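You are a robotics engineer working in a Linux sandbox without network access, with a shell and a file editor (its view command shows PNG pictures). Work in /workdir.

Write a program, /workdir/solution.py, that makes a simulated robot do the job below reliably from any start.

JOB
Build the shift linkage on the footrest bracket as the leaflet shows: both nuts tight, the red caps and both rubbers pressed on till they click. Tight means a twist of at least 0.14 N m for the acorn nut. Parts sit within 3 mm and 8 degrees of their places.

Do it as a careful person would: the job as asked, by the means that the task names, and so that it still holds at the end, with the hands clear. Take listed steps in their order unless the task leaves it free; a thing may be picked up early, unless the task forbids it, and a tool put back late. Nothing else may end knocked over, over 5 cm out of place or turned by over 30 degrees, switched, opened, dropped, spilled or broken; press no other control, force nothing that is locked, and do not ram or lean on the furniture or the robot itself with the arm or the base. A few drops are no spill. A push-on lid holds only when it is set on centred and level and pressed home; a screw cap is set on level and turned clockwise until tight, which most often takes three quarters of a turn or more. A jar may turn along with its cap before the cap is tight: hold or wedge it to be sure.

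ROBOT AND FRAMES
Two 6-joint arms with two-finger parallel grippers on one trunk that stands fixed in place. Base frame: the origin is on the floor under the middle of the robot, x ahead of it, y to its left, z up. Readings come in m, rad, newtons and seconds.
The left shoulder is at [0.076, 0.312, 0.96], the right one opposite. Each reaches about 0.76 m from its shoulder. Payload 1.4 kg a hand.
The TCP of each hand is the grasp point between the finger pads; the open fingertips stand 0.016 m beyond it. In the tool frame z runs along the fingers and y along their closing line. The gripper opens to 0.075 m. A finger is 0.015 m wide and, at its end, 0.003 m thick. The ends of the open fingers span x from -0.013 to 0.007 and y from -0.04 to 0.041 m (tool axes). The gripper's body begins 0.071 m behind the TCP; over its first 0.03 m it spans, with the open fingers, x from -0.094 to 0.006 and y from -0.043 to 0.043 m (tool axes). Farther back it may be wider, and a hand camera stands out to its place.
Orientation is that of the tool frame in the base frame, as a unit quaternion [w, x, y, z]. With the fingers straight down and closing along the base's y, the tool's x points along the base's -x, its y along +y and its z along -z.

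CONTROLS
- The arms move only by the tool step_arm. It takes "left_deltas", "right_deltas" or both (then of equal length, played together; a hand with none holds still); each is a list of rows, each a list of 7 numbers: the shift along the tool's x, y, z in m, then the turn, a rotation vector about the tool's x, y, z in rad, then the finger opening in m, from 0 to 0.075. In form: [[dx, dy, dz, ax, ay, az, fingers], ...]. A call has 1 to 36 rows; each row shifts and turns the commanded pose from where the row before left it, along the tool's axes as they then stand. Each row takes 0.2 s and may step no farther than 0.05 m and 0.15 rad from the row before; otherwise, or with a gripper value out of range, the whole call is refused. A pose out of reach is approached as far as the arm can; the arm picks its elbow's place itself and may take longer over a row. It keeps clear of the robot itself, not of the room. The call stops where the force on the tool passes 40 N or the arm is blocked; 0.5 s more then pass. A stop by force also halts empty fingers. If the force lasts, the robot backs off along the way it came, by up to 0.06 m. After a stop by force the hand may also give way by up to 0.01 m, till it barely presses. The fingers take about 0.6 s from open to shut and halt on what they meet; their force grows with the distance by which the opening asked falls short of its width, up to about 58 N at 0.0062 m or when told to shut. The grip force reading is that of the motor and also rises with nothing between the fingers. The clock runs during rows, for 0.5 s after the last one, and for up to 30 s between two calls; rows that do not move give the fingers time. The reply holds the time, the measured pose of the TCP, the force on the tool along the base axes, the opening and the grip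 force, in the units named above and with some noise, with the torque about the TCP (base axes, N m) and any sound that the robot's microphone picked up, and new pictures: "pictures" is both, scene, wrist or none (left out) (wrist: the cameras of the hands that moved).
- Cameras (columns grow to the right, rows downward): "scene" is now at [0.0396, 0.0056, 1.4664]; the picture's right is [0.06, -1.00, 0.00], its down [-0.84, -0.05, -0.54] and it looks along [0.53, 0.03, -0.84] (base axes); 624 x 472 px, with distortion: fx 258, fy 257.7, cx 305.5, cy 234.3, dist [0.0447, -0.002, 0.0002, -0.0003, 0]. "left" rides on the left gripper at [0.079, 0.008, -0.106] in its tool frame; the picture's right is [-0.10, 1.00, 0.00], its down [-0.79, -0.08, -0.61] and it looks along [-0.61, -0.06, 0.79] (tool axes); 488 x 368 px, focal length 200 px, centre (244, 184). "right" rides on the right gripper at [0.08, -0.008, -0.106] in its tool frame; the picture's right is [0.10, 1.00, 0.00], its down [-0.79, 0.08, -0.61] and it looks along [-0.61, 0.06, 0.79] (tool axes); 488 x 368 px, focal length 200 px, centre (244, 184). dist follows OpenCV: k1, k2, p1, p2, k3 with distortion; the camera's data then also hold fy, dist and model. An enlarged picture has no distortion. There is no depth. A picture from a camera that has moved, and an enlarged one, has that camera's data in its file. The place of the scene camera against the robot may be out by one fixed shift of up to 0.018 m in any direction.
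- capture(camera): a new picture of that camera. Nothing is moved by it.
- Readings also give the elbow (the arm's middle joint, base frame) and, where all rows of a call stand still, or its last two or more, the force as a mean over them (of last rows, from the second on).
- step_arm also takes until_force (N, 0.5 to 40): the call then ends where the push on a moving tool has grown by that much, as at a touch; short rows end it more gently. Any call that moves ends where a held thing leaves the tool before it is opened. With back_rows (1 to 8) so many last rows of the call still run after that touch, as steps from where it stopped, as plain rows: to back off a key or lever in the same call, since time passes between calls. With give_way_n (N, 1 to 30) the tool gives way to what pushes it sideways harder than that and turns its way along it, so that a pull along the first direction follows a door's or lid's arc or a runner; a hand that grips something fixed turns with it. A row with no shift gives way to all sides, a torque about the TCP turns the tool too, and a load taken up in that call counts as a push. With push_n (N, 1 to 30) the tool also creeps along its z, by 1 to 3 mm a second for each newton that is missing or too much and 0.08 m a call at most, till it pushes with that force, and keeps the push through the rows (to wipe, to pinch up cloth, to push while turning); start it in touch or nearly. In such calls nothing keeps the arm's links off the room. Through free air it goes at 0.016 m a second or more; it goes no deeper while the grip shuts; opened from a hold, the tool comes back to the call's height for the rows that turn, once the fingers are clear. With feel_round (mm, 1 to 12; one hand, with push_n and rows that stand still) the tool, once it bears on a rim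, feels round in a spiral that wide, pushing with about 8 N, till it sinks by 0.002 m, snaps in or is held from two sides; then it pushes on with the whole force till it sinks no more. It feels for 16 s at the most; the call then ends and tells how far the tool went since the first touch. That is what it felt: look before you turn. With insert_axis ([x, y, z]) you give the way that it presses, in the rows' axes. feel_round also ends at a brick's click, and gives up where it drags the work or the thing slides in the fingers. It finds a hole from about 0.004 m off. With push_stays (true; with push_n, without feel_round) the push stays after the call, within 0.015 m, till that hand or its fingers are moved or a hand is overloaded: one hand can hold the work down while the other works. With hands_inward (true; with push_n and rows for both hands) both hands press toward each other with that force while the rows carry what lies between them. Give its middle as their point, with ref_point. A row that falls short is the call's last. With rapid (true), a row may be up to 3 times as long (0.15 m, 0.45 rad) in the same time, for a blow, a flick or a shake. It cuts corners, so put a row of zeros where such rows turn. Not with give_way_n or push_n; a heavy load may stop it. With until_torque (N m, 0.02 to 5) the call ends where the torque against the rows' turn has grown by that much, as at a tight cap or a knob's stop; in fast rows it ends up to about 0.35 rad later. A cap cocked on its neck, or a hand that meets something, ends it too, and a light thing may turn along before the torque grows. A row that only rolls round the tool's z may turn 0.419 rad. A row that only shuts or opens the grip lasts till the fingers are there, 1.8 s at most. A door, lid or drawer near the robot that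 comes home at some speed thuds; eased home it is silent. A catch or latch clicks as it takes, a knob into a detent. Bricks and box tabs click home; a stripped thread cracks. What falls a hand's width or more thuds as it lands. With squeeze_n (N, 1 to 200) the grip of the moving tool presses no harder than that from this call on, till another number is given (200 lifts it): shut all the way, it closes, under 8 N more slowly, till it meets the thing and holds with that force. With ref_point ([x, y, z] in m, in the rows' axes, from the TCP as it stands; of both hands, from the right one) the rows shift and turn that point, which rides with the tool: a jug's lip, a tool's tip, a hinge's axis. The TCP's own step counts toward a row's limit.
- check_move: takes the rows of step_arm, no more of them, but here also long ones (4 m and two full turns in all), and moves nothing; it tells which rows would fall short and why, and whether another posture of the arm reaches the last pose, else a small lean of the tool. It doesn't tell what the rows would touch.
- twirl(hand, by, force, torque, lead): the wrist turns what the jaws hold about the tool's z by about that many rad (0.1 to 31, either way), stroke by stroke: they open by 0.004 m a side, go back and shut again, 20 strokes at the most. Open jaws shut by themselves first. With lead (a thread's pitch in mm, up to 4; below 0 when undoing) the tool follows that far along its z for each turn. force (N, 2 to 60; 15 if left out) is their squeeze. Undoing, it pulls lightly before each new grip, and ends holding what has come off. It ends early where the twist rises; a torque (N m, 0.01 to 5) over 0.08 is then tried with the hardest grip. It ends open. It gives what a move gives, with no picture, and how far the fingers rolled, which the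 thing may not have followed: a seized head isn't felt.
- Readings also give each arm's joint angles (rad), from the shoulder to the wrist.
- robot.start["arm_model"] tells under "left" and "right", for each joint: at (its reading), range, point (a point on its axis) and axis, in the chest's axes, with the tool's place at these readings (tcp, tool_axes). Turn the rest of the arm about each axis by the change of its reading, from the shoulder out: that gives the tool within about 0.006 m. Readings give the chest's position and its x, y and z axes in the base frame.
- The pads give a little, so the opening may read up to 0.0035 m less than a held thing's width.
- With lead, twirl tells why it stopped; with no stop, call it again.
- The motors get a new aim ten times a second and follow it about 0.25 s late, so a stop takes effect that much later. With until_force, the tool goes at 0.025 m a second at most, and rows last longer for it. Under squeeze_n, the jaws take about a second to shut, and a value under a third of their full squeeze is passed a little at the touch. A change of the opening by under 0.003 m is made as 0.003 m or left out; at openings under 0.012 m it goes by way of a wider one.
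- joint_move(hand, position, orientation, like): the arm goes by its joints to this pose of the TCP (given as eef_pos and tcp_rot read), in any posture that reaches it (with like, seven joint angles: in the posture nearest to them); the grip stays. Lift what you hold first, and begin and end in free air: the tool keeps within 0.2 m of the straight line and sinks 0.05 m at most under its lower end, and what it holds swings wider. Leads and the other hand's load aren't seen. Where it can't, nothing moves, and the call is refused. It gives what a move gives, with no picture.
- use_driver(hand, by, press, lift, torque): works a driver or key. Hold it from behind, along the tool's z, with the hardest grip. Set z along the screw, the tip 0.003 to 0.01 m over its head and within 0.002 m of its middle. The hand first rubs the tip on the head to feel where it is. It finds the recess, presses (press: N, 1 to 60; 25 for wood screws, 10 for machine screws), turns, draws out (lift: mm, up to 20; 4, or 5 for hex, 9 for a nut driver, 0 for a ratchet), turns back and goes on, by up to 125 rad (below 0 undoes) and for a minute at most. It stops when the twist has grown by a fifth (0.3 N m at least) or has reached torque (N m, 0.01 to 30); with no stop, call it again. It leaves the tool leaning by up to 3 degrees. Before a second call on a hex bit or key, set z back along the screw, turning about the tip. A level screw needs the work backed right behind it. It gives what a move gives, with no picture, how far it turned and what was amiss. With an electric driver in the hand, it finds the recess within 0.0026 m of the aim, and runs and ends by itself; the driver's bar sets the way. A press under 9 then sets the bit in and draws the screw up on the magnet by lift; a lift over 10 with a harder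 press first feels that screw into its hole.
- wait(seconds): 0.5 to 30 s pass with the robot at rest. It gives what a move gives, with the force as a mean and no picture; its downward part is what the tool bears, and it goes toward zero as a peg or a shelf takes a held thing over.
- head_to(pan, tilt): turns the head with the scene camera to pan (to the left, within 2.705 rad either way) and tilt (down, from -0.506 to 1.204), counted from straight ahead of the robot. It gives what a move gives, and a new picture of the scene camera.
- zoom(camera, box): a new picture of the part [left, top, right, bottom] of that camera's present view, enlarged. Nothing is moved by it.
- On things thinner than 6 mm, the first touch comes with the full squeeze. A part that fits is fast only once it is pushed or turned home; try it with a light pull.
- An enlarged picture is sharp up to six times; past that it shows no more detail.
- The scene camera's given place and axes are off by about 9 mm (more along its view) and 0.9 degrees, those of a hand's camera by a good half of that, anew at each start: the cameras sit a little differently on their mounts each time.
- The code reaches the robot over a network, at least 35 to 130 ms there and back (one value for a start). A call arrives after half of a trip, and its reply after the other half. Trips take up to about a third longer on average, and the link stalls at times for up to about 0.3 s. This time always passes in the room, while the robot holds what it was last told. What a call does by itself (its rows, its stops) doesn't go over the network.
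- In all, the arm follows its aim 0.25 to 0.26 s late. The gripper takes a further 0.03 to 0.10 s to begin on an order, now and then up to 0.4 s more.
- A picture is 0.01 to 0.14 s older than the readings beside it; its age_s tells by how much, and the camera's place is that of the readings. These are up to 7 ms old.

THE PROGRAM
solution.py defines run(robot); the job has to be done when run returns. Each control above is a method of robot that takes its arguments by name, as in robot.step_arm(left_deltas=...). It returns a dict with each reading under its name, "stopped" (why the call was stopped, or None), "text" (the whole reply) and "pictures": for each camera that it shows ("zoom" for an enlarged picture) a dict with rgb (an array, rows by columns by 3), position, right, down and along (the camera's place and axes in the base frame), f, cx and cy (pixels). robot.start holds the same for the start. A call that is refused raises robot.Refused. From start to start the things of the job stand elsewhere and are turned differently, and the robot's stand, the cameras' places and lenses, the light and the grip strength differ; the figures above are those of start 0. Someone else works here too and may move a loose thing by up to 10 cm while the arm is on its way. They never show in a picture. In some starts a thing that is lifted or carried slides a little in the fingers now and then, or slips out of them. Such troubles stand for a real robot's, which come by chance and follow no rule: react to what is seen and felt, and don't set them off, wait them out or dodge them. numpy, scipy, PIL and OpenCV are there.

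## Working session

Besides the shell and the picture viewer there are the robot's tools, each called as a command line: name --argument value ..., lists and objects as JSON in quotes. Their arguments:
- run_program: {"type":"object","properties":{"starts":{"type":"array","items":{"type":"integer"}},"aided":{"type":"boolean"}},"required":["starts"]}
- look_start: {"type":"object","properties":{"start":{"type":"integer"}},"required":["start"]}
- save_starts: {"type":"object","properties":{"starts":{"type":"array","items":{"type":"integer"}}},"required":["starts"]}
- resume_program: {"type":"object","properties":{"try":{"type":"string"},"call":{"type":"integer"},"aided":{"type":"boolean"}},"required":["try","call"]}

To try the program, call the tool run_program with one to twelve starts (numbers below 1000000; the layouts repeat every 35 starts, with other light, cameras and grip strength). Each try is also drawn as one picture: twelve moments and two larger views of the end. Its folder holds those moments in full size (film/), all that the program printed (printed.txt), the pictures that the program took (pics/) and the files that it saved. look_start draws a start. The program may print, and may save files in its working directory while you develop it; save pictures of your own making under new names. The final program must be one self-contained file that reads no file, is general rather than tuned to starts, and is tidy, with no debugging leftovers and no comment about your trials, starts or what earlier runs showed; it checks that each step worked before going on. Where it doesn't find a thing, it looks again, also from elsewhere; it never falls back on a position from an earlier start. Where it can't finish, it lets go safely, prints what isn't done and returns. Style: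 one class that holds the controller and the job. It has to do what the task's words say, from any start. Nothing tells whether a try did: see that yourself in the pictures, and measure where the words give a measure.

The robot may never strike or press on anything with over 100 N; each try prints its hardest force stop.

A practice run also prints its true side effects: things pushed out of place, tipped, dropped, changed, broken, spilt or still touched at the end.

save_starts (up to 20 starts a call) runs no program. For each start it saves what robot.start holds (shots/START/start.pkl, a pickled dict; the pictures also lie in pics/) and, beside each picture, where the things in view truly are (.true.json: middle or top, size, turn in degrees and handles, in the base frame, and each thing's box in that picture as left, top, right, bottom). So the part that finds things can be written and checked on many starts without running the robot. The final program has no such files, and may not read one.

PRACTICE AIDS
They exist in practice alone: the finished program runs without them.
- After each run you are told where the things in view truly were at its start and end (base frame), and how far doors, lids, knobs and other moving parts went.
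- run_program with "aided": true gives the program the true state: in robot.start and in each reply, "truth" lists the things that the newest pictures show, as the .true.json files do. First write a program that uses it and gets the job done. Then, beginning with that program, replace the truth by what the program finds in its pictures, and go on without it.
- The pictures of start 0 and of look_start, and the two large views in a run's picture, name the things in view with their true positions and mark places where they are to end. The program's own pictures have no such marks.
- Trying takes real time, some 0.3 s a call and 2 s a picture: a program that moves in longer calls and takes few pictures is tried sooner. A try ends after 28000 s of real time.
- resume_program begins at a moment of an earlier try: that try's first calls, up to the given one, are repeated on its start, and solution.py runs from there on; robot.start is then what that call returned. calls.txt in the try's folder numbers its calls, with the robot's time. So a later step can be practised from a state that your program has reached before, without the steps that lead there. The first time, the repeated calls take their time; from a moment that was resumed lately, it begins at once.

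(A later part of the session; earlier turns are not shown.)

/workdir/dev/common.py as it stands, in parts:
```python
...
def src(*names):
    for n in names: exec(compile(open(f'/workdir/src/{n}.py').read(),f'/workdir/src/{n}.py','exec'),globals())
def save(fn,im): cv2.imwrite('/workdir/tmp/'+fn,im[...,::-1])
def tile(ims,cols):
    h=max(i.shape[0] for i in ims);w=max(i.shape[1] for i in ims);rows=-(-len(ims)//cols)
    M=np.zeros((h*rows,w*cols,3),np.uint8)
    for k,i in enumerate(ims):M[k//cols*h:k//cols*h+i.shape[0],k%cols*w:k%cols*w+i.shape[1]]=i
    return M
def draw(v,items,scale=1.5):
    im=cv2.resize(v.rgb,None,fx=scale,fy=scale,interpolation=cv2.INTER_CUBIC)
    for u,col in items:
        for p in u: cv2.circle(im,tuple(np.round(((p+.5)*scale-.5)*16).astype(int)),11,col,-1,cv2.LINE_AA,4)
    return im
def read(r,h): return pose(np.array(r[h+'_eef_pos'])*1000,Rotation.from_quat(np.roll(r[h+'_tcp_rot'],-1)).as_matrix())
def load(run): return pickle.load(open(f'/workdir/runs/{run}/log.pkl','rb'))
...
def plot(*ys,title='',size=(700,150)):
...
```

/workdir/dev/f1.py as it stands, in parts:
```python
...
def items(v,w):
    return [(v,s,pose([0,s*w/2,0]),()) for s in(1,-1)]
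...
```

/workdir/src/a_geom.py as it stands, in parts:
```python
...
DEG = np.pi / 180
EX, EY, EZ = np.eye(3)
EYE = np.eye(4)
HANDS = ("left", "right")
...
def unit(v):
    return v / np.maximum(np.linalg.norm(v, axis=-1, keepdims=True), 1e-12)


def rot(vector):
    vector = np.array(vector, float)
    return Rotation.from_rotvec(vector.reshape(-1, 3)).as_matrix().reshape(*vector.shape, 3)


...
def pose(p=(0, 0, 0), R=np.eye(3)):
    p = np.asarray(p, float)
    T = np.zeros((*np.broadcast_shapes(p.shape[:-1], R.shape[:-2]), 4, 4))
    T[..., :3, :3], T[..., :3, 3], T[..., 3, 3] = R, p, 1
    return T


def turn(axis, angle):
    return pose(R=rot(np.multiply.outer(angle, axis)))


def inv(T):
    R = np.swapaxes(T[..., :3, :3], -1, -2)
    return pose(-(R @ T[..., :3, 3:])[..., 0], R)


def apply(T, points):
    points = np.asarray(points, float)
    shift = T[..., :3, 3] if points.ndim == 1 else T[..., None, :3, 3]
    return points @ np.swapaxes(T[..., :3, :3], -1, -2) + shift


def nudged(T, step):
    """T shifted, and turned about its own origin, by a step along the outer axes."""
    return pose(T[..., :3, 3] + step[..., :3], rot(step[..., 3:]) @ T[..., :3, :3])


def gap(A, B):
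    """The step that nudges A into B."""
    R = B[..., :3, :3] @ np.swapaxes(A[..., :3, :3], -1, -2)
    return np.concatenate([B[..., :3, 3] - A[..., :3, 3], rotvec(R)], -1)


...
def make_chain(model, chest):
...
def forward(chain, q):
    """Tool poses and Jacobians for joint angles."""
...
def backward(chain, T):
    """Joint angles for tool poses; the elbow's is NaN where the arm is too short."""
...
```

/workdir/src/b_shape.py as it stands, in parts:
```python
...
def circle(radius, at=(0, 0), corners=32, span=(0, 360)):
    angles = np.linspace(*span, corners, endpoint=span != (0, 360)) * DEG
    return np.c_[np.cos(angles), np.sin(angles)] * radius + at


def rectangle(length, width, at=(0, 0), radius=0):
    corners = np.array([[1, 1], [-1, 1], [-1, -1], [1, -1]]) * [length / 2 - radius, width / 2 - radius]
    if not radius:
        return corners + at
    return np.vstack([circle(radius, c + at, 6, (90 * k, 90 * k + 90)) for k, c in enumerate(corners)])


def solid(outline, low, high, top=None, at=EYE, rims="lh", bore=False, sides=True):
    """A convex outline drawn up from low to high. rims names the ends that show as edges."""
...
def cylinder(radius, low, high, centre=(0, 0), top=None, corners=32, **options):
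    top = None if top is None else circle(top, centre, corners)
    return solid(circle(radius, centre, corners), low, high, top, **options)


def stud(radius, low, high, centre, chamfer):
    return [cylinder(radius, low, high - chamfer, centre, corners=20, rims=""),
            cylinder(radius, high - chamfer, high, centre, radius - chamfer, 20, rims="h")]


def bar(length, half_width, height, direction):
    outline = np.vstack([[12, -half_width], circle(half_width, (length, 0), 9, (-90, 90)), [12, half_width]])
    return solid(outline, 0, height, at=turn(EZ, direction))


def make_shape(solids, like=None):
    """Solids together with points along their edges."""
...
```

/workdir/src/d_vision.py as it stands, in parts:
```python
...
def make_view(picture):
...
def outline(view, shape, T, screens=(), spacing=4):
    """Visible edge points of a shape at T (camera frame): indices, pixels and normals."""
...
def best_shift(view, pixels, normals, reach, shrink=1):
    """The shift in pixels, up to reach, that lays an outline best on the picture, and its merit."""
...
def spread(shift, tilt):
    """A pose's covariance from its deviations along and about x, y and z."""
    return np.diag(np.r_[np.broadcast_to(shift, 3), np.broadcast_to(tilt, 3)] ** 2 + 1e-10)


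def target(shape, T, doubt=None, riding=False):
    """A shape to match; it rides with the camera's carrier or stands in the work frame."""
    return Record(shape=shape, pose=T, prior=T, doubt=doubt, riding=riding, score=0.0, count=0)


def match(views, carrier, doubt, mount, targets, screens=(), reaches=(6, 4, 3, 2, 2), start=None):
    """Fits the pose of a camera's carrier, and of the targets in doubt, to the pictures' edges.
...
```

View /workdir/tmp/a.png

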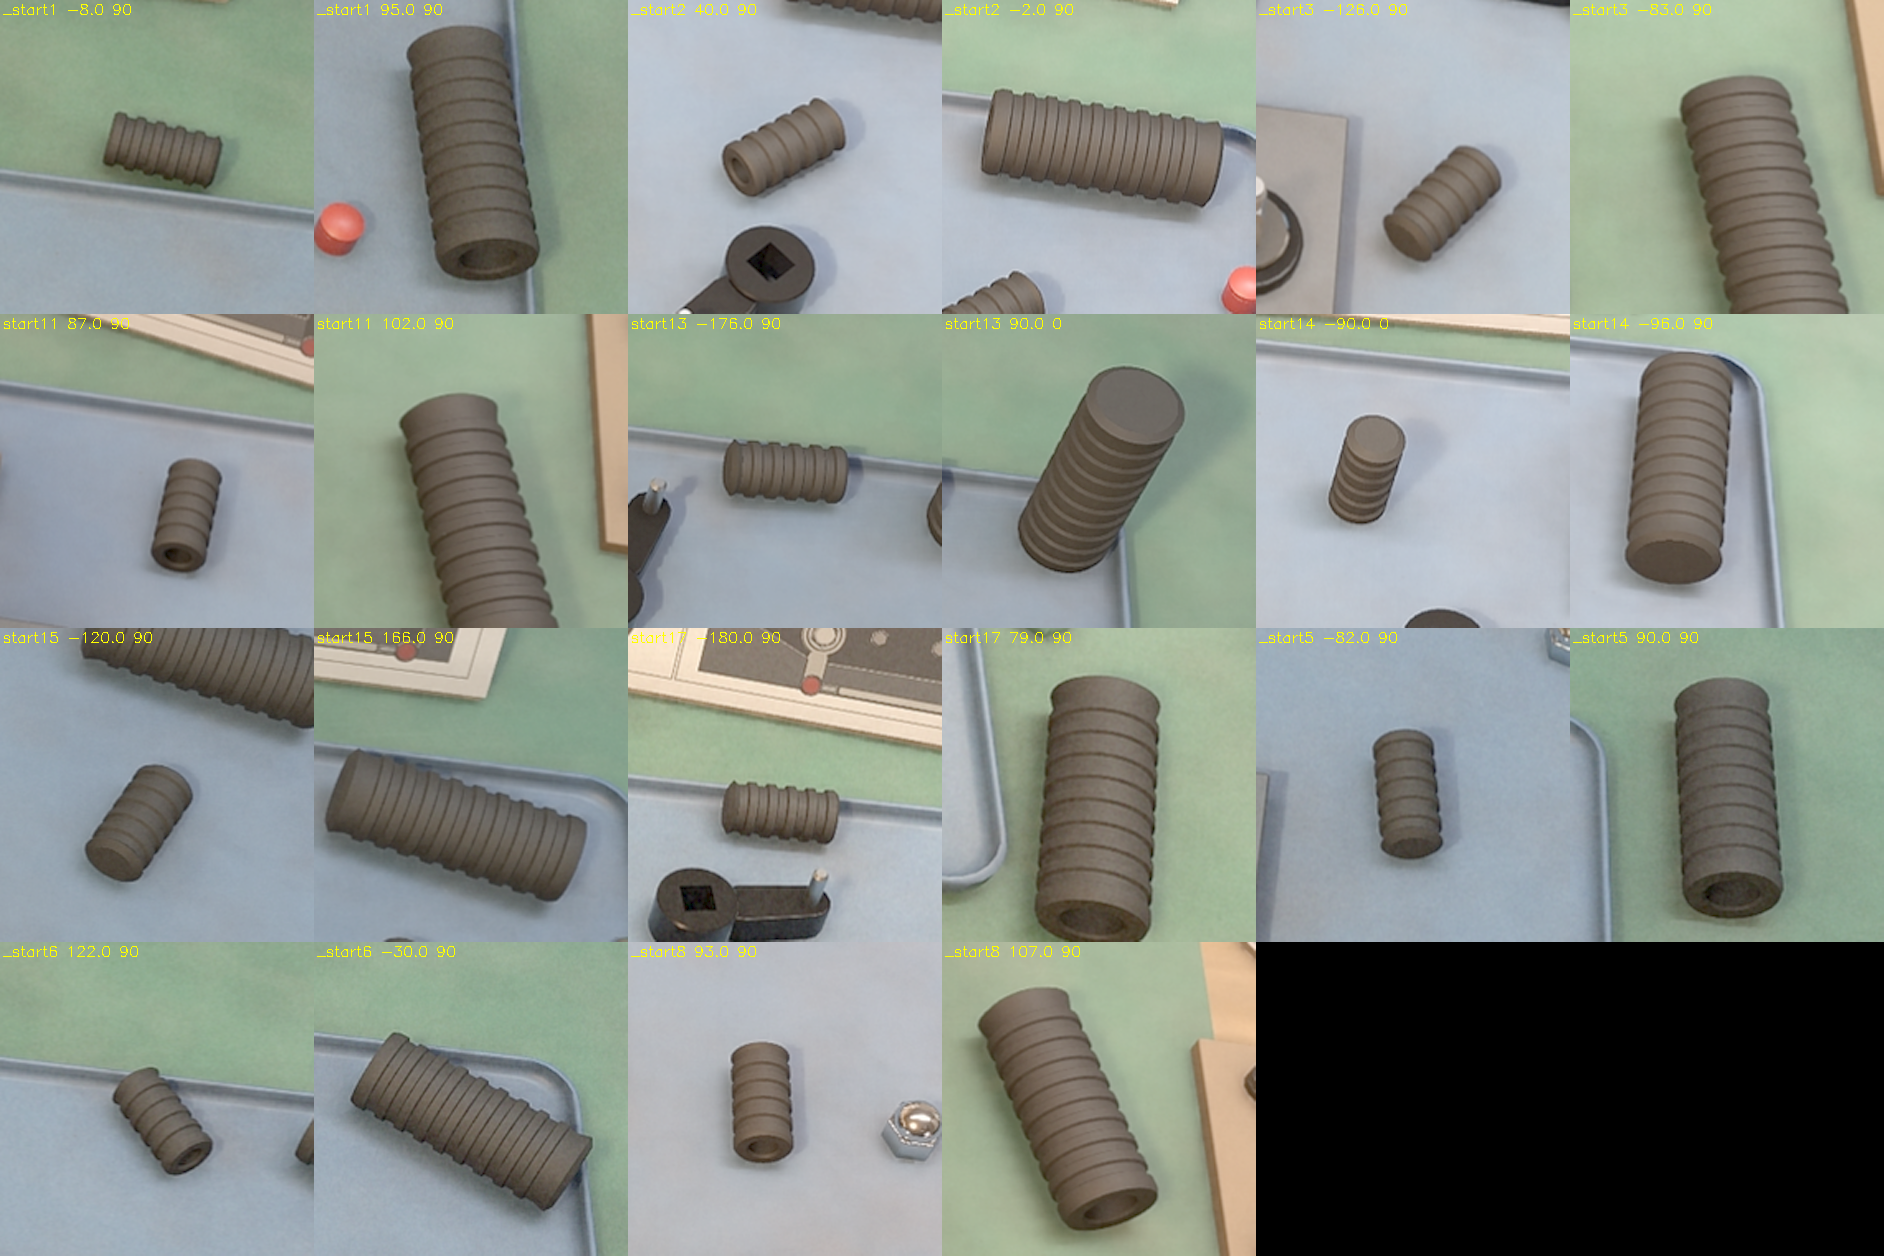

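```bash
cd /workdir/src && cat > c_parts.py <<'EOF'
# ---------------------------------------------------------------- the station, the parts, the hand

PIVOT, SHAFT, POST = (-5, 40), (-5, -100), (20, 100)
CRANK = 45
TOE = (75, -30)
TRAY = (-125, 175, -330, 330)
MAT_LEVEL = -4


def station_solids():
    casting = np.vstack([circle(21.1, SHAFT, 10, (181, 354)), circle(23.3, POST, 10, (-6, 148)), [-27.7, 44.4]])
    return [
        solid(rectangle(109.5, 269.5), 0, 13.3),
        solid(casting, 13.3, 20.4),
        *[cylinder(15.8, 20.4, 22, centre, rims="h") for centre in (PIVOT, SHAFT, POST)],
        *[cylinder(6.97, 20.4, 25.9, (0, y), corners=6, rims="h", sides=False) for y in (-5, -55)],
        *stud(5.02, 22, 54.3, PIVOT, 1.01),
        solid(rectangle(12.04, 12.04, SHAFT), 22, 41.2, rims="h"),
        *stud(5.02, 41.2, 54.3, SHAFT, 1.01),
        *stud(8.75, 22, 106.1, POST, 1.8),
        solid(rectangle(34.8, 169.6, (120, -10)), 0, 8.1),
        *[solid(rectangle(19.9, 19.9, (120, y)), 8.1, 16.0, rims="h") for y in (60, -80)],
        solid(rectangle(39.5, 39.5, (-75, 255)), 0, 8.1),
        solid(rectangle(298.5, 658.5, (25, 0), 19.5), 0, 7.0, rims="h", bore=True),
        solid(rectangle(294.0, 654.0, (25, 0), 17.5), 0, 7.0, rims="h", bore=True)]


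def bushing_solids():
    return [cylinder(13.8, 0, 3.9), cylinder(8.8, 3.9, 15.8), cylinder(5.35, 0, 15.8, bore=True)]


def lever_solids():
    return [cylinder(17.85, 0, 12.0), cylinder(9.3, 0, 12.0, bore=True),
            bar(CRANK, 7.46, 11.7, np.pi), bar(np.hypot(*TOE), 7.46, 11.7, np.arctan2(*TOE[::-1])),
            *stud(3.0, 11.7, 27.9, (-CRANK, 0), 0.6), *stud(4.95, 11.7, 47.9, TOE, 1.2)]


def washer_solids():
    return [cylinder(13.8, 0, 2.9), cylinder(5.8, 0, 2.9, bore=True)]


def arm_solids():
    return [cylinder(15.85, 0, 18.6), solid(rectangle(12.4, 12.4), 0, 18.6, bore=True),
            bar(CRANK, 7.6, 15.6, np.pi), *stud(2.9, 15.6, 32.5, (-CRANK, 0), 0.6)]


def nut_solids():
    radii, levels = 8.2 * np.cos(np.arange(5) * 0.37), 11.6 + 7.4 * np.sin(np.arange(5) * 0.37)
    return [cylinder(10.97, 0, 11.6, corners=6),
            *[cylinder(radii[k], *levels[k:k + 2], top=radii[k + 1], corners=24, rims="") for k in range(4)]]


def rod_solids():
    ends = [(0, 70), (0, -70)]
    return [*[cylinder(9.0, 0, 7.9, end) for end in ends], *[cylinder(3.4, 0, 7.9, end, bore=True) for end in ends],
            *[solid(rectangle(7.0, 16, (0, y)), 0.9, 7.1) for y in (54, -54)],
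            cylinder(3.1, -46, 46, corners=16, at=pose([0, 0, 4]) @ turn(EX, np.pi / 2), rims="")]


def cap_solids():
    return [cylinder(7.45, 0, 13.3), cylinder(7.45, 13.3, 14.4, top=2, rims="", sides=False)]


def rubber_solids(radius, core, bore, start, width, ribs, neck, lip, length, crown):
    return [*[cylinder(radius, 8 * k + start, 8 * k + start + width, corners=24) for k in range(ribs)],
            cylinder(core, 0, neck, corners=24, rims=""), cylinder(bore, 0, 10, corners=24, rims="l", bore=True),
            cylinder(core, neck, lip, top=radius, corners=24, rims="h"),
            cylinder(radius, lip, length, top=crown, corners=24, rims="h")]


def peg_rubber_solids():
    return rubber_solids(16.9, 15.5, 9.3, 0.5, 4.5, 10, 80.0, 85.0, 87.0, 14.5)


def toe_rubber_solids():
    return rubber_solids(10.9, 9.6, 5.3, 0.5, 4.5, 5, 38.5, 41.5, 43.0, 9.0)


FINGER_LAYERS = [  # z, then the back in x and the inner and outer face in y; the front is at x = 6
    (16, -4.74, 0, 2.37), (14, -6.67, 0, 3.05), (4, -16.16, 0, 4.84), (-8, -26.8, 0.63, 6.91),
    (-14, -32.2, 1.02, 8.7), (-22, -39.6, 1.52, 12.11), (-34, -50.12, 2.24, 17.15), (-44, -60.28, 2.86, 21.34)]


def finger_solids(side):
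    outlines = [(np.array([[6, outer], [back, outer], [back, inner], [6, inner]]) * [1, side])[::side]
                for _, back, inner, outer in FINGER_LAYERS]
    return [solid(outlines[k + 1], FINGER_LAYERS[k + 1][0], FINGER_LAYERS[k][0], outlines[k], rims="" if k else "h")
            for k in range(len(outlines) - 1)]


STATION = make_shape(station_solids())
FINGERS = {side: make_shape(finger_solids(side)) for side in (1, -1)}
PALM = make_shape([solid(rectangle(100, 130, (-44, 0)), -200, -44)])
SHAPES = {name: make_shape(solids()) for name, solids in {
    "bushing": bushing_solids, "lever": lever_solids, "washer": washer_solids, "arm": arm_solids,
    "nut": nut_solids, "rod": rod_solids, "cap": cap_solids,
    "peg rubber": peg_rubber_solids, "toe rubber": toe_rubber_solids}.items()}


def hand_screens(opening):
    return [(FINGERS[side], pose([0, side * opening / 2, 0])) for side in (1, -1)] + [(PALM, EYE)]


EOF
cat > e_find.py <<'EOF'
def sweep(view, shape, guesses, reach, screens=(), shrink=1, keep=4):
    """The best of several guesses (camera frame), each slid across the picture by up to reach pixels."""
    found = []
    for T in guesses:
        index, pixels, normals = outline(view, shape, T, screens, 3 + 2 * shrink)
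        if len(index) > 10:
            shift, merit = best_shift(view, pixels, normals, reach, shrink)
            middle = apply(T, shape.points[index]).mean(0)
            moved = middle + np.r_[shift, 0] * middle[2] / view.f
            found.append((merit / len(index) ** 0.5, pose(R=rot(np.cross(unit(middle), unit(moved)))) @ T))
    return [T for _, T in sorted(found, key=lambda item: -item[0])[:keep]]


def variations(T, middle, rolls, scales):
    """T (camera frame) rolled about the ray to a point of it, and moved along that ray."""
    ray = apply(T, middle)
    return [pose(ray * (scale - 1)) @ turn(unit(ray), roll) @ T for roll in rolls for scale in scales]


def find_carrier(views, carrier, doubt, mount, targets, screens, guesses, reach, shrink=1):
    """Like match, from a rough start: the first target, the station, is swept for in the first view."""
    covers = [(shape, inv(mount) @ place, -0.7) for shape, place in screens]
    best = (-1, carrier)
    for T in sweep(views[0], targets[0].shape, guesses, reach, covers, shrink):
        T, _ = match(views[:1], carrier, doubt, mount, targets, screens, (7, 5, 3, 2), inv(mount @ T))
        best = max(best, (targets[0].score, T), key=lambda item: item[0])
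    return match(views, carrier, doubt, mount, targets, screens, (5, 3, 2, 2), best[1])


def find_mount(sightings, nominal):
    """The hand camera's pose on the tool, from views of the fingers at different openings."""
    mount = nominal
    for view, opening in sightings:
        fingers = make_shape([solid for side in (1, -1) for solid in finger_solids(side, opening)])
    return mount


EOF
cat > ../dev/k5.py <<'EOF'
exec(open('/workdir/dev/common.py').read());src('c_parts','e_find')
out={};ims=[]
for run in sorted(glob.glob('/workdir/runs/00[67]_*')):
  run=os.path.basename(run);L=load(run);t0=time.time()
  Z=[e for e in L if e[0]=='zoom' and e[1]['camera']=='scene'];V=[make_view(e[2]['pictures']['zoom']) for e in Z]
  th={}
  for e in L:
    for t in e[2].get('truth',[]):th[t['name'],round(t['centre'][1],2)]=t
  S=[np.array(t['centre'])*1000-[-75,255,7] for (n,_),t in th.items() if n=='washer rest'][0]
  v=V[0];st=target(STATION,EYE)
  guesses=[inv(v.pose)@pose([x,y,744])@turn(EZ,a) for x in(400,480,560) for y in(-80,20,120,220) for a in(-.06,0,.06)]
  W0=pose([480,60,744])
  T,H=find_carrier(V,EYE,spread(200,.1),inv(W0)@v.pose,[st],(),guesses,45,2)
  C=T@inv(W0)@v.pose;W=v.pose@inv(C)
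  print(run,round(st.score,2),gap(pose(S),W)/[1,1,1,DEG,DEG,DEG],round(time.time()-t0,1))
  out[run]=dict(head=C,S=S,things=list(th.values()))
  if len(ims)<6:ims+=[draw(x,[(outline(x,STATION,inv(C))[1],(0,255,0))],1) for x in(V[0],V[2],V[5])]
pickle.dump(out,open('/workdir/tmp/heads.pkl','wb'));save('a.png',tile(ims,3))
EOF
python3 ../dev/k5.py
```

```text
006_start1 0.68 [ 7.36 -1.    0.95 -0.92  0.75 -1.21] 0.8
006_start2 0.74 [ 7.14  0.69 -2.74 -0.58 -0.7  -0.69] 0.8
006_start3 0.56 [-11.32 -11.01  -9.11  -0.36  -0.26  -0.5 ] 0.8
007_start11 0.76 [  2.29 -10.78 -20.47   0.35   0.31  -1.62] 0.8
007_start13 0.68 [ 4.65  0.52 -6.18 -0.37 -0.55 -0.48] 0.8
007_start14 0.55 [-1.88 16.29 -5.19 -0.55  0.31  0.82] 0.9
007_start15 0.45 [ -9.04   5.   -17.07   0.64   1.38   0.05] 0.8
007_start17 0.8 [-7.44 -1.77 -8.59 -0.03  0.61  0.5 ] 0.8
007_start5 0.75 [-4.62  2.06 -0.18 -0.76 -0.1  -0.49] 0.8
007_start6 0.59 [  6.69  -5.84 -21.36  -0.09   0.08   0.12] 0.8
007_start8 0.63 [ 3.5   5.3  -4.37 -0.08 -0.12 -0.7 ] 0.8
```

View /workdir/tmp/a.png

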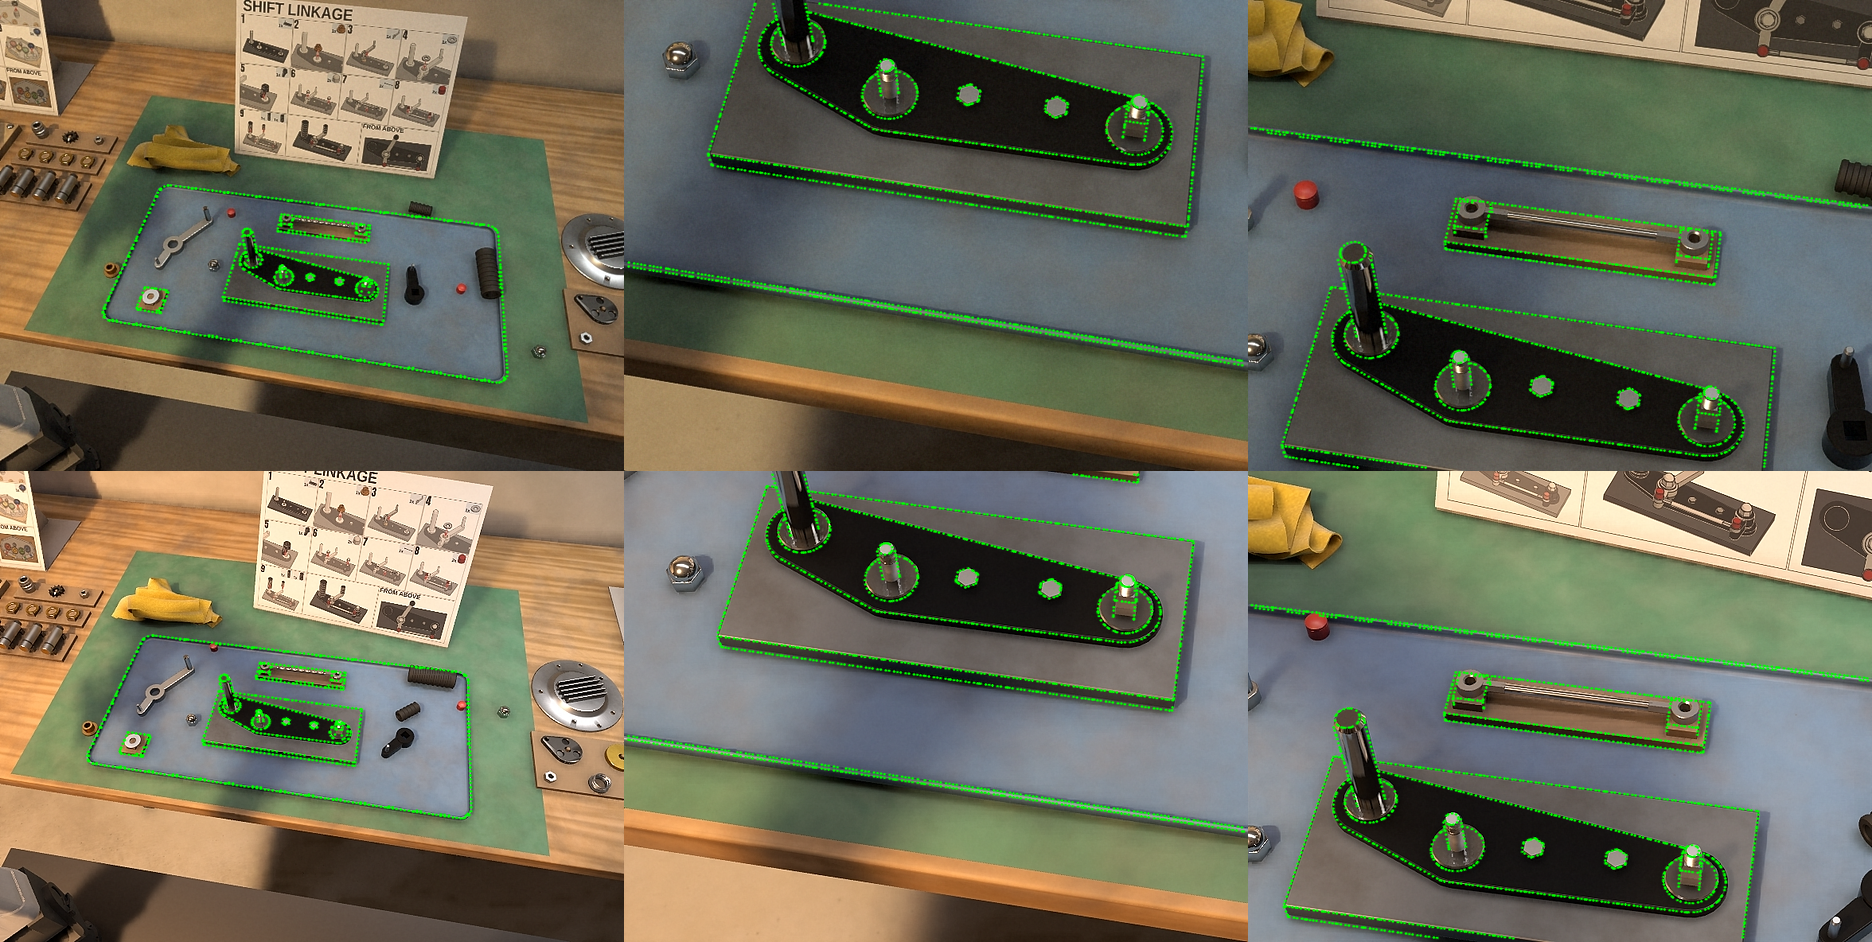

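```bash
cd /workdir/src && python3 - <<'EOF'
s=open('e_find.py').read()
i=s.index('def find_mount')
s=s[:i]+'''def find_mount(sightings, nominal):
    """A hand camera's pose on its tool, from views of the fingers at known openings."""
    mount, doubt, scores = nominal, spread(4, 0.006), []
    for view, opening in sightings:
        fingers = target(make_shape(finger_solids(1, opening) + finger_solids(-1, opening)), EYE)
        guesses = [inv(mount @ pose([0, 0, depth])) for depth in (-8, -4, 0, 4, 8)]
        mount, information = find_carrier([view], mount, doubt, EYE, [fingers], (), guesses, 0.11 * view.f)
        doubt = np.linalg.inv(np.linalg.inv(doubt) + information / 4)
        scores.append(fingers.score)
    return mount, min(scores)


'''
open('e_find.py','w').write(s)
s=open('c_parts.py').read()
s=s.replace('''def finger_solids(side):
    outlines = [(np.array([[6, outer], [back, outer], [back, inner], [6, inner]]) * [1, side])[::side]
                for _, back, inner, outer in FINGER_LAYERS]
''','''def finger_solids(side, opening=0):
    outlines = [np.array([[6, outer], [back, outer], [back, inner], [6, inner]])[::side] * [1, side]
                + [0, side * opening / 2] for _, back, inner, outer in FINGER_LAYERS]
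''')
open('c_parts.py','w').write(s)
EOF
cat > ../dev/k6.py <<'EOF'
exec(open('/workdir/dev/common.py').read());src('c_parts','e_find')
from scipy.optimize import least_squares
heads=pickle.load(open('/workdir/tmp/heads.pkl','rb'));out=[];ims=[]
for run in list(heads)[int(sys.argv[1])::2]:
  L=load(run);st=L[0][2];S=heads[run]['S']
  for h in HANDS:
    t0=time.time();c=make_chain(st['arm_model'][h],np.array(st['chest position']))
    I=[i for i,e in enumerate(L) if e[0]=='zoom' and e[1]['camera']==h]
    sg=[(make_view(L[i][2]['pictures']['zoom']),L[i][3][h+'_width']*1000) for i in I[:2]]
    N=inv(read(L[I[0]][3],h))@sg[0][0].pose;N[:3,3]=[79.5,7.8 if h=='left' else -7.8,-106.2]
    M,sc=find_mount(sg,N);M1,_=find_mount(sg[:1],N)
    print(run,h,round(sc,2),gap(N,M)/[1,1,1,DEG,DEG,DEG],apply(M@inv(M1),[0,0,10])-[0,0,10],end=' ')
    obs=[];x=np.zeros(9)
    def model(x,q):return pose(x[6:]-S)@forward(c,q+x[:6])[0]
    for i in I[2:]:
        V=[make_view(L[i-1][2]['pictures'][h]),make_view(L[i][2]['pictures']['zoom'])];q=backward(c,read(L[i][3],h))
        T0=model(x,q);s=target(STATION,EYE)
        G=variations(inv(T0@M),[0,0,20],(-.08,-.04,0,.04,.08),(.93,1,1.07))
        T,H=find_carrier(V,T0,spread(20,.08),M,[s],hand_screens(75),G,35)
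        obs.append(dict(run=run,h=h,q=q,T=T,H=H,M=M,N=N,sc=s.score,i=i,c=c,S=S,qc=backward(c,L[i][3]['cmd'][h]),pred=gap(T0,T)))
        ok=[o for o in obs if o['sc']>.4]
        if ok:x=least_squares(lambda x:np.r_[(gap(model(x,np.array([o['q'] for o in ok])),np.array([o['T'] for o in ok]))*[.5,.5,.5,150,150,150]).ravel(),x[:6]/.04,x[6:]/8],x,x_scale=[.01]*6+[5]*3).x
    print(np.array([o['sc'] for o in obs]),round(time.time()-t0,1),flush=True);out+=obs
pickle.dump([{**o,'c':vars(o['c'])} for o in out],open(f'/workdir/tmp/hands{sys.argv[1]}.pkl','wb'))
EOF
export OMP_NUM_THREADS=1 OPENBLAS_NUM_THREADS=1; python3 ../dev/k6.py 0 > ../tmp/o0 & python3 ../dev/k6.py 1; wait; cat ../tmp/o0
```

```text
006_start2 left 0.89 [3.52 0.62 4.62 0.16 0.22 0.07] [ 0.04 -0.02 -0.12] [0.69 0.7  0.66 0.68 0.71 0.7  0.64 0.72 0.7  0.69 0.64 0.69] 7.2
006_start2 right 0.78 [ 4.27 -3.01  2.22  0.08  0.12 -0.02] [-0.2  -0.02  0.04] [0.68 0.6  0.64 0.64 0.64 0.62 0.69 0.72 0.61 0.64 0.7  0.69] 7.1
007_start11 left 0.81 [ 1.17  4.51  1.96  0.44 -0.38 -0.04] [-0.12  0.01 -0.08] [0.72 0.73 0.68 0.75 0.74 0.64 0.63 0.63 0.72 0.64 0.68 0.7 ] 7.1
007_start11 right 0.83 [-0.14  2.6  -1.71  0.52 -0.48 -0.33] [-0.15 -0.01  0.15] [0.77 0.71 0.75 0.73 0.72 0.82 0.72 0.76 0.73 0.75 0.75 0.76] 7.3
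007_start14 left 0.86 [ 1.72  1.32 -1.17 -0.06 -0.29 -0.09] [-0.13 -0.01  0.03] [0.73 0.71 0.75 0.8  0.72 0.77 0.62 0.78 0.72 0.79 0.8  0.68] 7.1
007_start14 right 0.87 [ 0.84 -2.57  4.64 -0.52 -0.06 -0.12] [-0.13 -0.01  0.06] [0.71 0.66 0.74 0.67 0.73 0.65 0.69 0.68 0.72 0.64 0.71 0.74] 7.3
007_start17 left 0.84 [ 3.52 -3.16 -3.08 -0.3   0.24 -0.05] [ 0.04  0.01 -0.08] [0.78 0.76 0.73 0.78 0.79 0.71 0.79 0.77 0.77 0.77 0.76 0.73] 7.3
007_start17 right 0.74 [-5.23 -4.47 -3.08 -0.1  -0.16 -0.19] [-0.06 -0.03  0.05] [0.7  0.72 0.78 0.67 0.55 0.66 0.75 0.66 0.76 0.71 0.72 0.76] 7.3
007_start6 left 0.82 [-0.55  2.91  0.99 -0.09  0.1  -0.23] [ 0.01 -0.01 -0.06] [0.7  0.67 0.64 0.73 0.72 0.77 0.75 0.74 0.75 0.67 0.75 0.74] 7.1
007_start6 right 0.79 [-2.   -4.94  2.78 -0.11 -0.03 -0.1 ] [-0.12 -0.01  0.08] [0.71 0.68 0.65 0.67 0.7  0.76 0.64 0.75 0.71 0.76 0.74 0.73] 7.2
006_start1 left 0.84 [-3.37  3.34 -1.41 -0.35  0.21 -0.07] [-0.13 -0.02 -0.05] [0.51 0.54 0.66 0.59 0.64 0.65 0.7  0.6  0.67 0.66 0.72 0.61] 6.9
006_start1 right 0.81 [-5.23 -3.01  3.89 -0.19  0.24 -0.44] [-0.09  0.    0.11] [0.75 0.8  0.68 0.73 0.82 0.73 0.71 0.78 0.68 0.67 0.69 0.78] 7.0
006_start3 left 0.86 [-4.46  2.04  9.29  0.32  0.3   0.15] [-0.07  0.01  0.04] [0.77 0.77 0.7  0.8  0.76 0.77 0.78 0.74 0.82 0.74 0.76 0.77] 7.2
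006_start3 right 0.8 [ 3.33 -2.62  0.24  0.12  0.06 -0.01] [-0.1  -0.01  0.07] [0.5  0.71 0.71 0.72 0.66 0.72 0.72 0.76 0.68 0.73 0.67 0.71] 7.2
007_start13 left 0.86 [ 1.66 -2.09  5.06 -0.36  0.01 -0.17] [-0.04  0.    0.02] [0.62 0.65 0.68 0.68 0.7  0.7  0.69 0.65 0.73 0.68 0.72 0.67] 7.1
007_start13 right 0.75 [-1.08  1.19 -0.21 -0.4  -0.54 -0.56] [-0.06 -0.01  0.03] [0.67 0.65 0.77 0.72 0.48 0.7  0.72 0.69 0.74 0.69 0.74 0.65] 7.4
007_start15 left 0.78 [-2.28  2.62 -0.98  0.51 -0.1  -0.25] [-0.05 -0.03 -0.13] [0.69 0.57 0.7  0.69 0.53 0.7  0.66 0.66 0.72 0.63 0.66 0.64] 7.5
007_start15 right 0.68 [-1.46  2.69 -1.75 -0.18  0.05  0.12] [-0.15  0.04  0.11] [0.64 0.54 0.63 0.63 0.58 0.67 0.66 0.56 0.61 0.62 0.59 0.52] 7.4
007_start5 left 0.79 [ 0.29  1.47  4.14 -0.14  0.27 -0.09] [-0.12 -0.03 -0.15] [0.64 0.56 0.67 0.59 0.64 0.71 0.61 0.64 0.62 0.63 0.66 0.62] 7.4
007_start5 right 0.7 [-2.09  4.46  1.52  0.05  0.04 -0.19] [-0.13 -0.02  0.11] [0.63 0.7  0.73 0.71 0.66 0.62 0.73 0.66 0.62 0.69 0.72 0.65] 7.2
007_start8 left 0.89 [ 0.83 -0.75 -1.32 -0.95  0.29 -0.06] [-0.12 -0.01  0.09] [0.8  0.81 0.79 0.61 0.78 0.81 0.78 0.78 0.79 0.77 0.8  0.77] 7.3
007_start8 right 0.78 [ 0.88  5.95  2.51  0.32 -0.43 -0.48] [ 0.01 -0.04 -0.03] [0.65 0.69 0.54 0.73 0.66 0.72 0.7  0.58 0.76 0.7  0.68 0.65] 7.2
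```

```bash
cd /workdir && cat > dev/k7.py <<'EOF'
exec(open('/workdir/dev/common.py').read())
from scipy.optimize import least_squares
O=sum([pickle.load(open(f'/workdir/tmp/hands{k}.pkl','rb')) for k in(0,1)],[])
G={}
for o in O:G.setdefault((o['run'],o['h']),[]).append(o)
def loads(c,q):
    T,J=forward(c,q);com=apply(T,[-35,0,-120])-T[...,:3,3]
    tau=(J[...,2,:]+np.cross(np.swapaxes(J[...,3:,:],-1,-2),com[...,None,:])[...,2])/300
    return tau
def feats(mode,o):
    c=Record(**o[0]['c']);q=np.array([x['q'] for x in o]);tau=loads(c,q);lag=np.array([x['qc'] for x in o])-q
    F=[];S=[]
    def add(j,f,s):
        a=np.zeros((len(q),6));a[:,j]=f;F.append(a);S.append(s)
    for j in range(6):add(j,1,.04)
    if 's' in mode:
        for j in(1,2,3,4):add(j,tau[:,j],.02)
    if 'b' in mode:
        for j in range(6):add(j,np.tanh(lag[:,j]/.003),.004)
    if 'g' in mode:
        for j in(3,4,5):add(j,np.tanh(tau[:,j]/.02),.004)
    if 'k' in mode:
        for j in range(6):add(j,q[:,j]-q[:,j].mean(),.01)
    if 'c' in mode:
        for j in range(6):add(j,np.sin(q[:,j]),.01);add(j,np.cos(q[:,j]),.01)
    return c,q,np.stack(F,-1),np.array(S)
for mode in('','t','st','sbt','sgt','skt','sct','stB','sbtB'):
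    R=[];X=[]
    for key,o in G.items():
        c,q,F,S=feats(mode,o);n=len(S);T=np.array([x['T'] for x in o]);S0=o[0]['S']
        sig=np.r_[S,np.array([5,5,5,.004,.004,.004]) if 'B' in mode else np.full(6,1e-6),np.array([1.5,1.5,1.5,.008,.008,.008]) if 't' in mode else np.full(6,1e-6)]
        def res(x):
            x=x*sig;P=nudged(pose(-S0),x[n:n+6])@forward(c,q+F@x[:n])[0]@nudged(EYE,x[n+6:])
            return np.r_[(gap(P,T)/[.7,.7,.7,.003,.003,.003]).ravel(),x/sig]
        s=least_squares(res,np.zeros(n+12));J=s.jac;Hm=J@np.linalg.solve(J.T@J,J.T)
        for i in range(len(o)):
            k=slice(6*i,6*i+6);R.append(np.r_[s.fun[k],np.linalg.solve(np.eye(6)-Hm[k,k],s.fun[k])]*np.tile([.7,.7,.7,.003/DEG,.003/DEG,.003/DEG],2))
        X.append(s.x*sig/np.r_[np.full(n,DEG),1,1,1,DEG,DEG,DEG,1,1,1,DEG,DEG,DEG])
    R=np.array(R);X=np.array(X);print(f'{mode:5s}','fit',R[:,:6].std(0),'loo',R[:,6:].std(0))
    if mode in('st','sbtB'):print(' mean',X.mean(0));print(' std ',X.std(0))
EOF
OMP_NUM_THREADS=1 python3 dev/k7.py
```

```text
      fit [1.9  1.99 2.5  0.31 0.44 0.26] loo [2.05 2.17 2.75 0.35 0.48 0.28]
t     fit [1.64 1.7  2.4  0.3  0.41 0.25] loo [2.07 2.15 2.66 0.35 0.49 0.28]
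st    fit [1.49 1.63 1.91 0.3  0.41 0.26] loo [1.97 2.13 2.36 0.37 0.52 0.28]
 mean [ 0.18 -0.5  -0.43  0.13  0.87 -0.57 -0.35 -0.64 -0.84  0.04  0.   -0.    0.    0.   -0.   -0.    1.07  0.07  0.1  -0.01 -0.02 -0.02]
 std  [0.82 2.73 3.08 2.54 1.46 2.23 1.14 1.6  1.21 1.28 0.   0.   0.   0.   0.   0.   0.88 0.83 2.21 0.28 0.12 0.12]
sbt   fit [1.47 1.41 1.8  0.28 0.4  0.21] loo [2.09 2.03 2.56 0.4  0.54 0.26]
sgt   fit [1.51 1.59 1.91 0.3  0.4  0.26] loo [2.   2.11 2.36 0.39 0.52 0.29]
skt   fit [1.33 1.21 1.83 0.29 0.4  0.26] loo [1.88 1.71 2.39 0.39 0.53 0.32]
sct   fit [1.29 1.18 1.67 0.28 0.38 0.24] loo [1.88 1.67 2.32 0.4  0.53 0.33]
stB   fit [1.22 1.08 1.6  0.25 0.36 0.2 ] loo [1.82 1.62 2.07 0.32 0.49 0.23]
sbtB  fit [1.2  0.88 1.51 0.24 0.35 0.17] loo [1.9  1.46 2.21 0.35 0.5  0.21]
 mean [ 0.01 -0.47 -0.51  0.36  0.49 -0.6  -0.32 -0.57 -0.76  0.12 -0.15 -0.   -0.02 -0.03 -0.06 -0.05  5.15  0.7  -4.12  0.03 -0.33 -0.01  0.82  0.01 -0.71 -0.01 -0.01 -0.01]
 std  [0.56 1.16 1.03 2.28 1.41 2.25 0.53 0.92 1.11 0.64 0.09 0.08 0.07 0.08 0.09 0.07 6.42 5.77 4.17 0.34 0.21 0.08 0.67 0.51 1.67 0.18 0.13 0.11]
```

```bash
cd /workdir && cat > dev/k8.py <<'EOF'
exec(open('/workdir/dev/common.py').read());src('c_parts','e_find')
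L=load('008_start0');st=L[0][2];h='left';c=make_chain(st['arm_model'][h],np.array(st['chest position']));S=np.array([515,80,744.])
v=make_view(st['pictures'][h]);N=inv(read(st,h))@v.pose;N[:3,3]=[79.5,7.8,-106.2];M,sc=find_mount([(v,75)],N);print(sc)
E=[e for e in L if e[0]=='step_arm' and e[2].get('pictures')];D=None;out=[]
for e in E:
    V=[make_view(e[2]['pictures'][h])];R=pose(-S)@read(e[3],h);s=target(STATION,EYE)
    if D is None:T,H=find_carrier(V,R,spread(20,.08),M,[s],hand_screens(75),variations(inv(R@M),[0,0,20],(-.08,-.04,0,.04,.08),(.93,1,1.07)),35)
    else:T,H=match(V,R@D,spread(20,.08),M,[s],hand_screens(75))
    D=inv(R)@T;out.append(np.r_[gap(R,T),gap(pose(-S)@E[0][3]['cmd'][h],R),s.score,e[3][h+'_ft_force']])
out=np.array(out);out[:,3:6]/=DEG;out[:,9:12]/=DEG;print(np.sqrt(np.diag(np.linalg.inv(H))),out[:,12].mean(),out[0],out[61:,:6].std(0))
save('a.png',tile([x for j in range(6) for x in(plot(out[:,j]-out[0,j],title='xyzabc'[j]),plot(out[:,6+j]))],2))
EOF
OMP_NUM_THREADS=1 python3 dev/k8.py
```

```text
0.86521125
[0.05 0.09 0.07 0.   0.   0.  ] 0.7791599709909041 [-2.49 -5.54  3.02 -0.34 -2.89  2.99  2.8  -3.   14.2  -0.79 -1.59 -0.24  0.8  -0.9   0.2   2.1 ] [0.57 0.81 0.42 0.14 0.19 0.15]
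```

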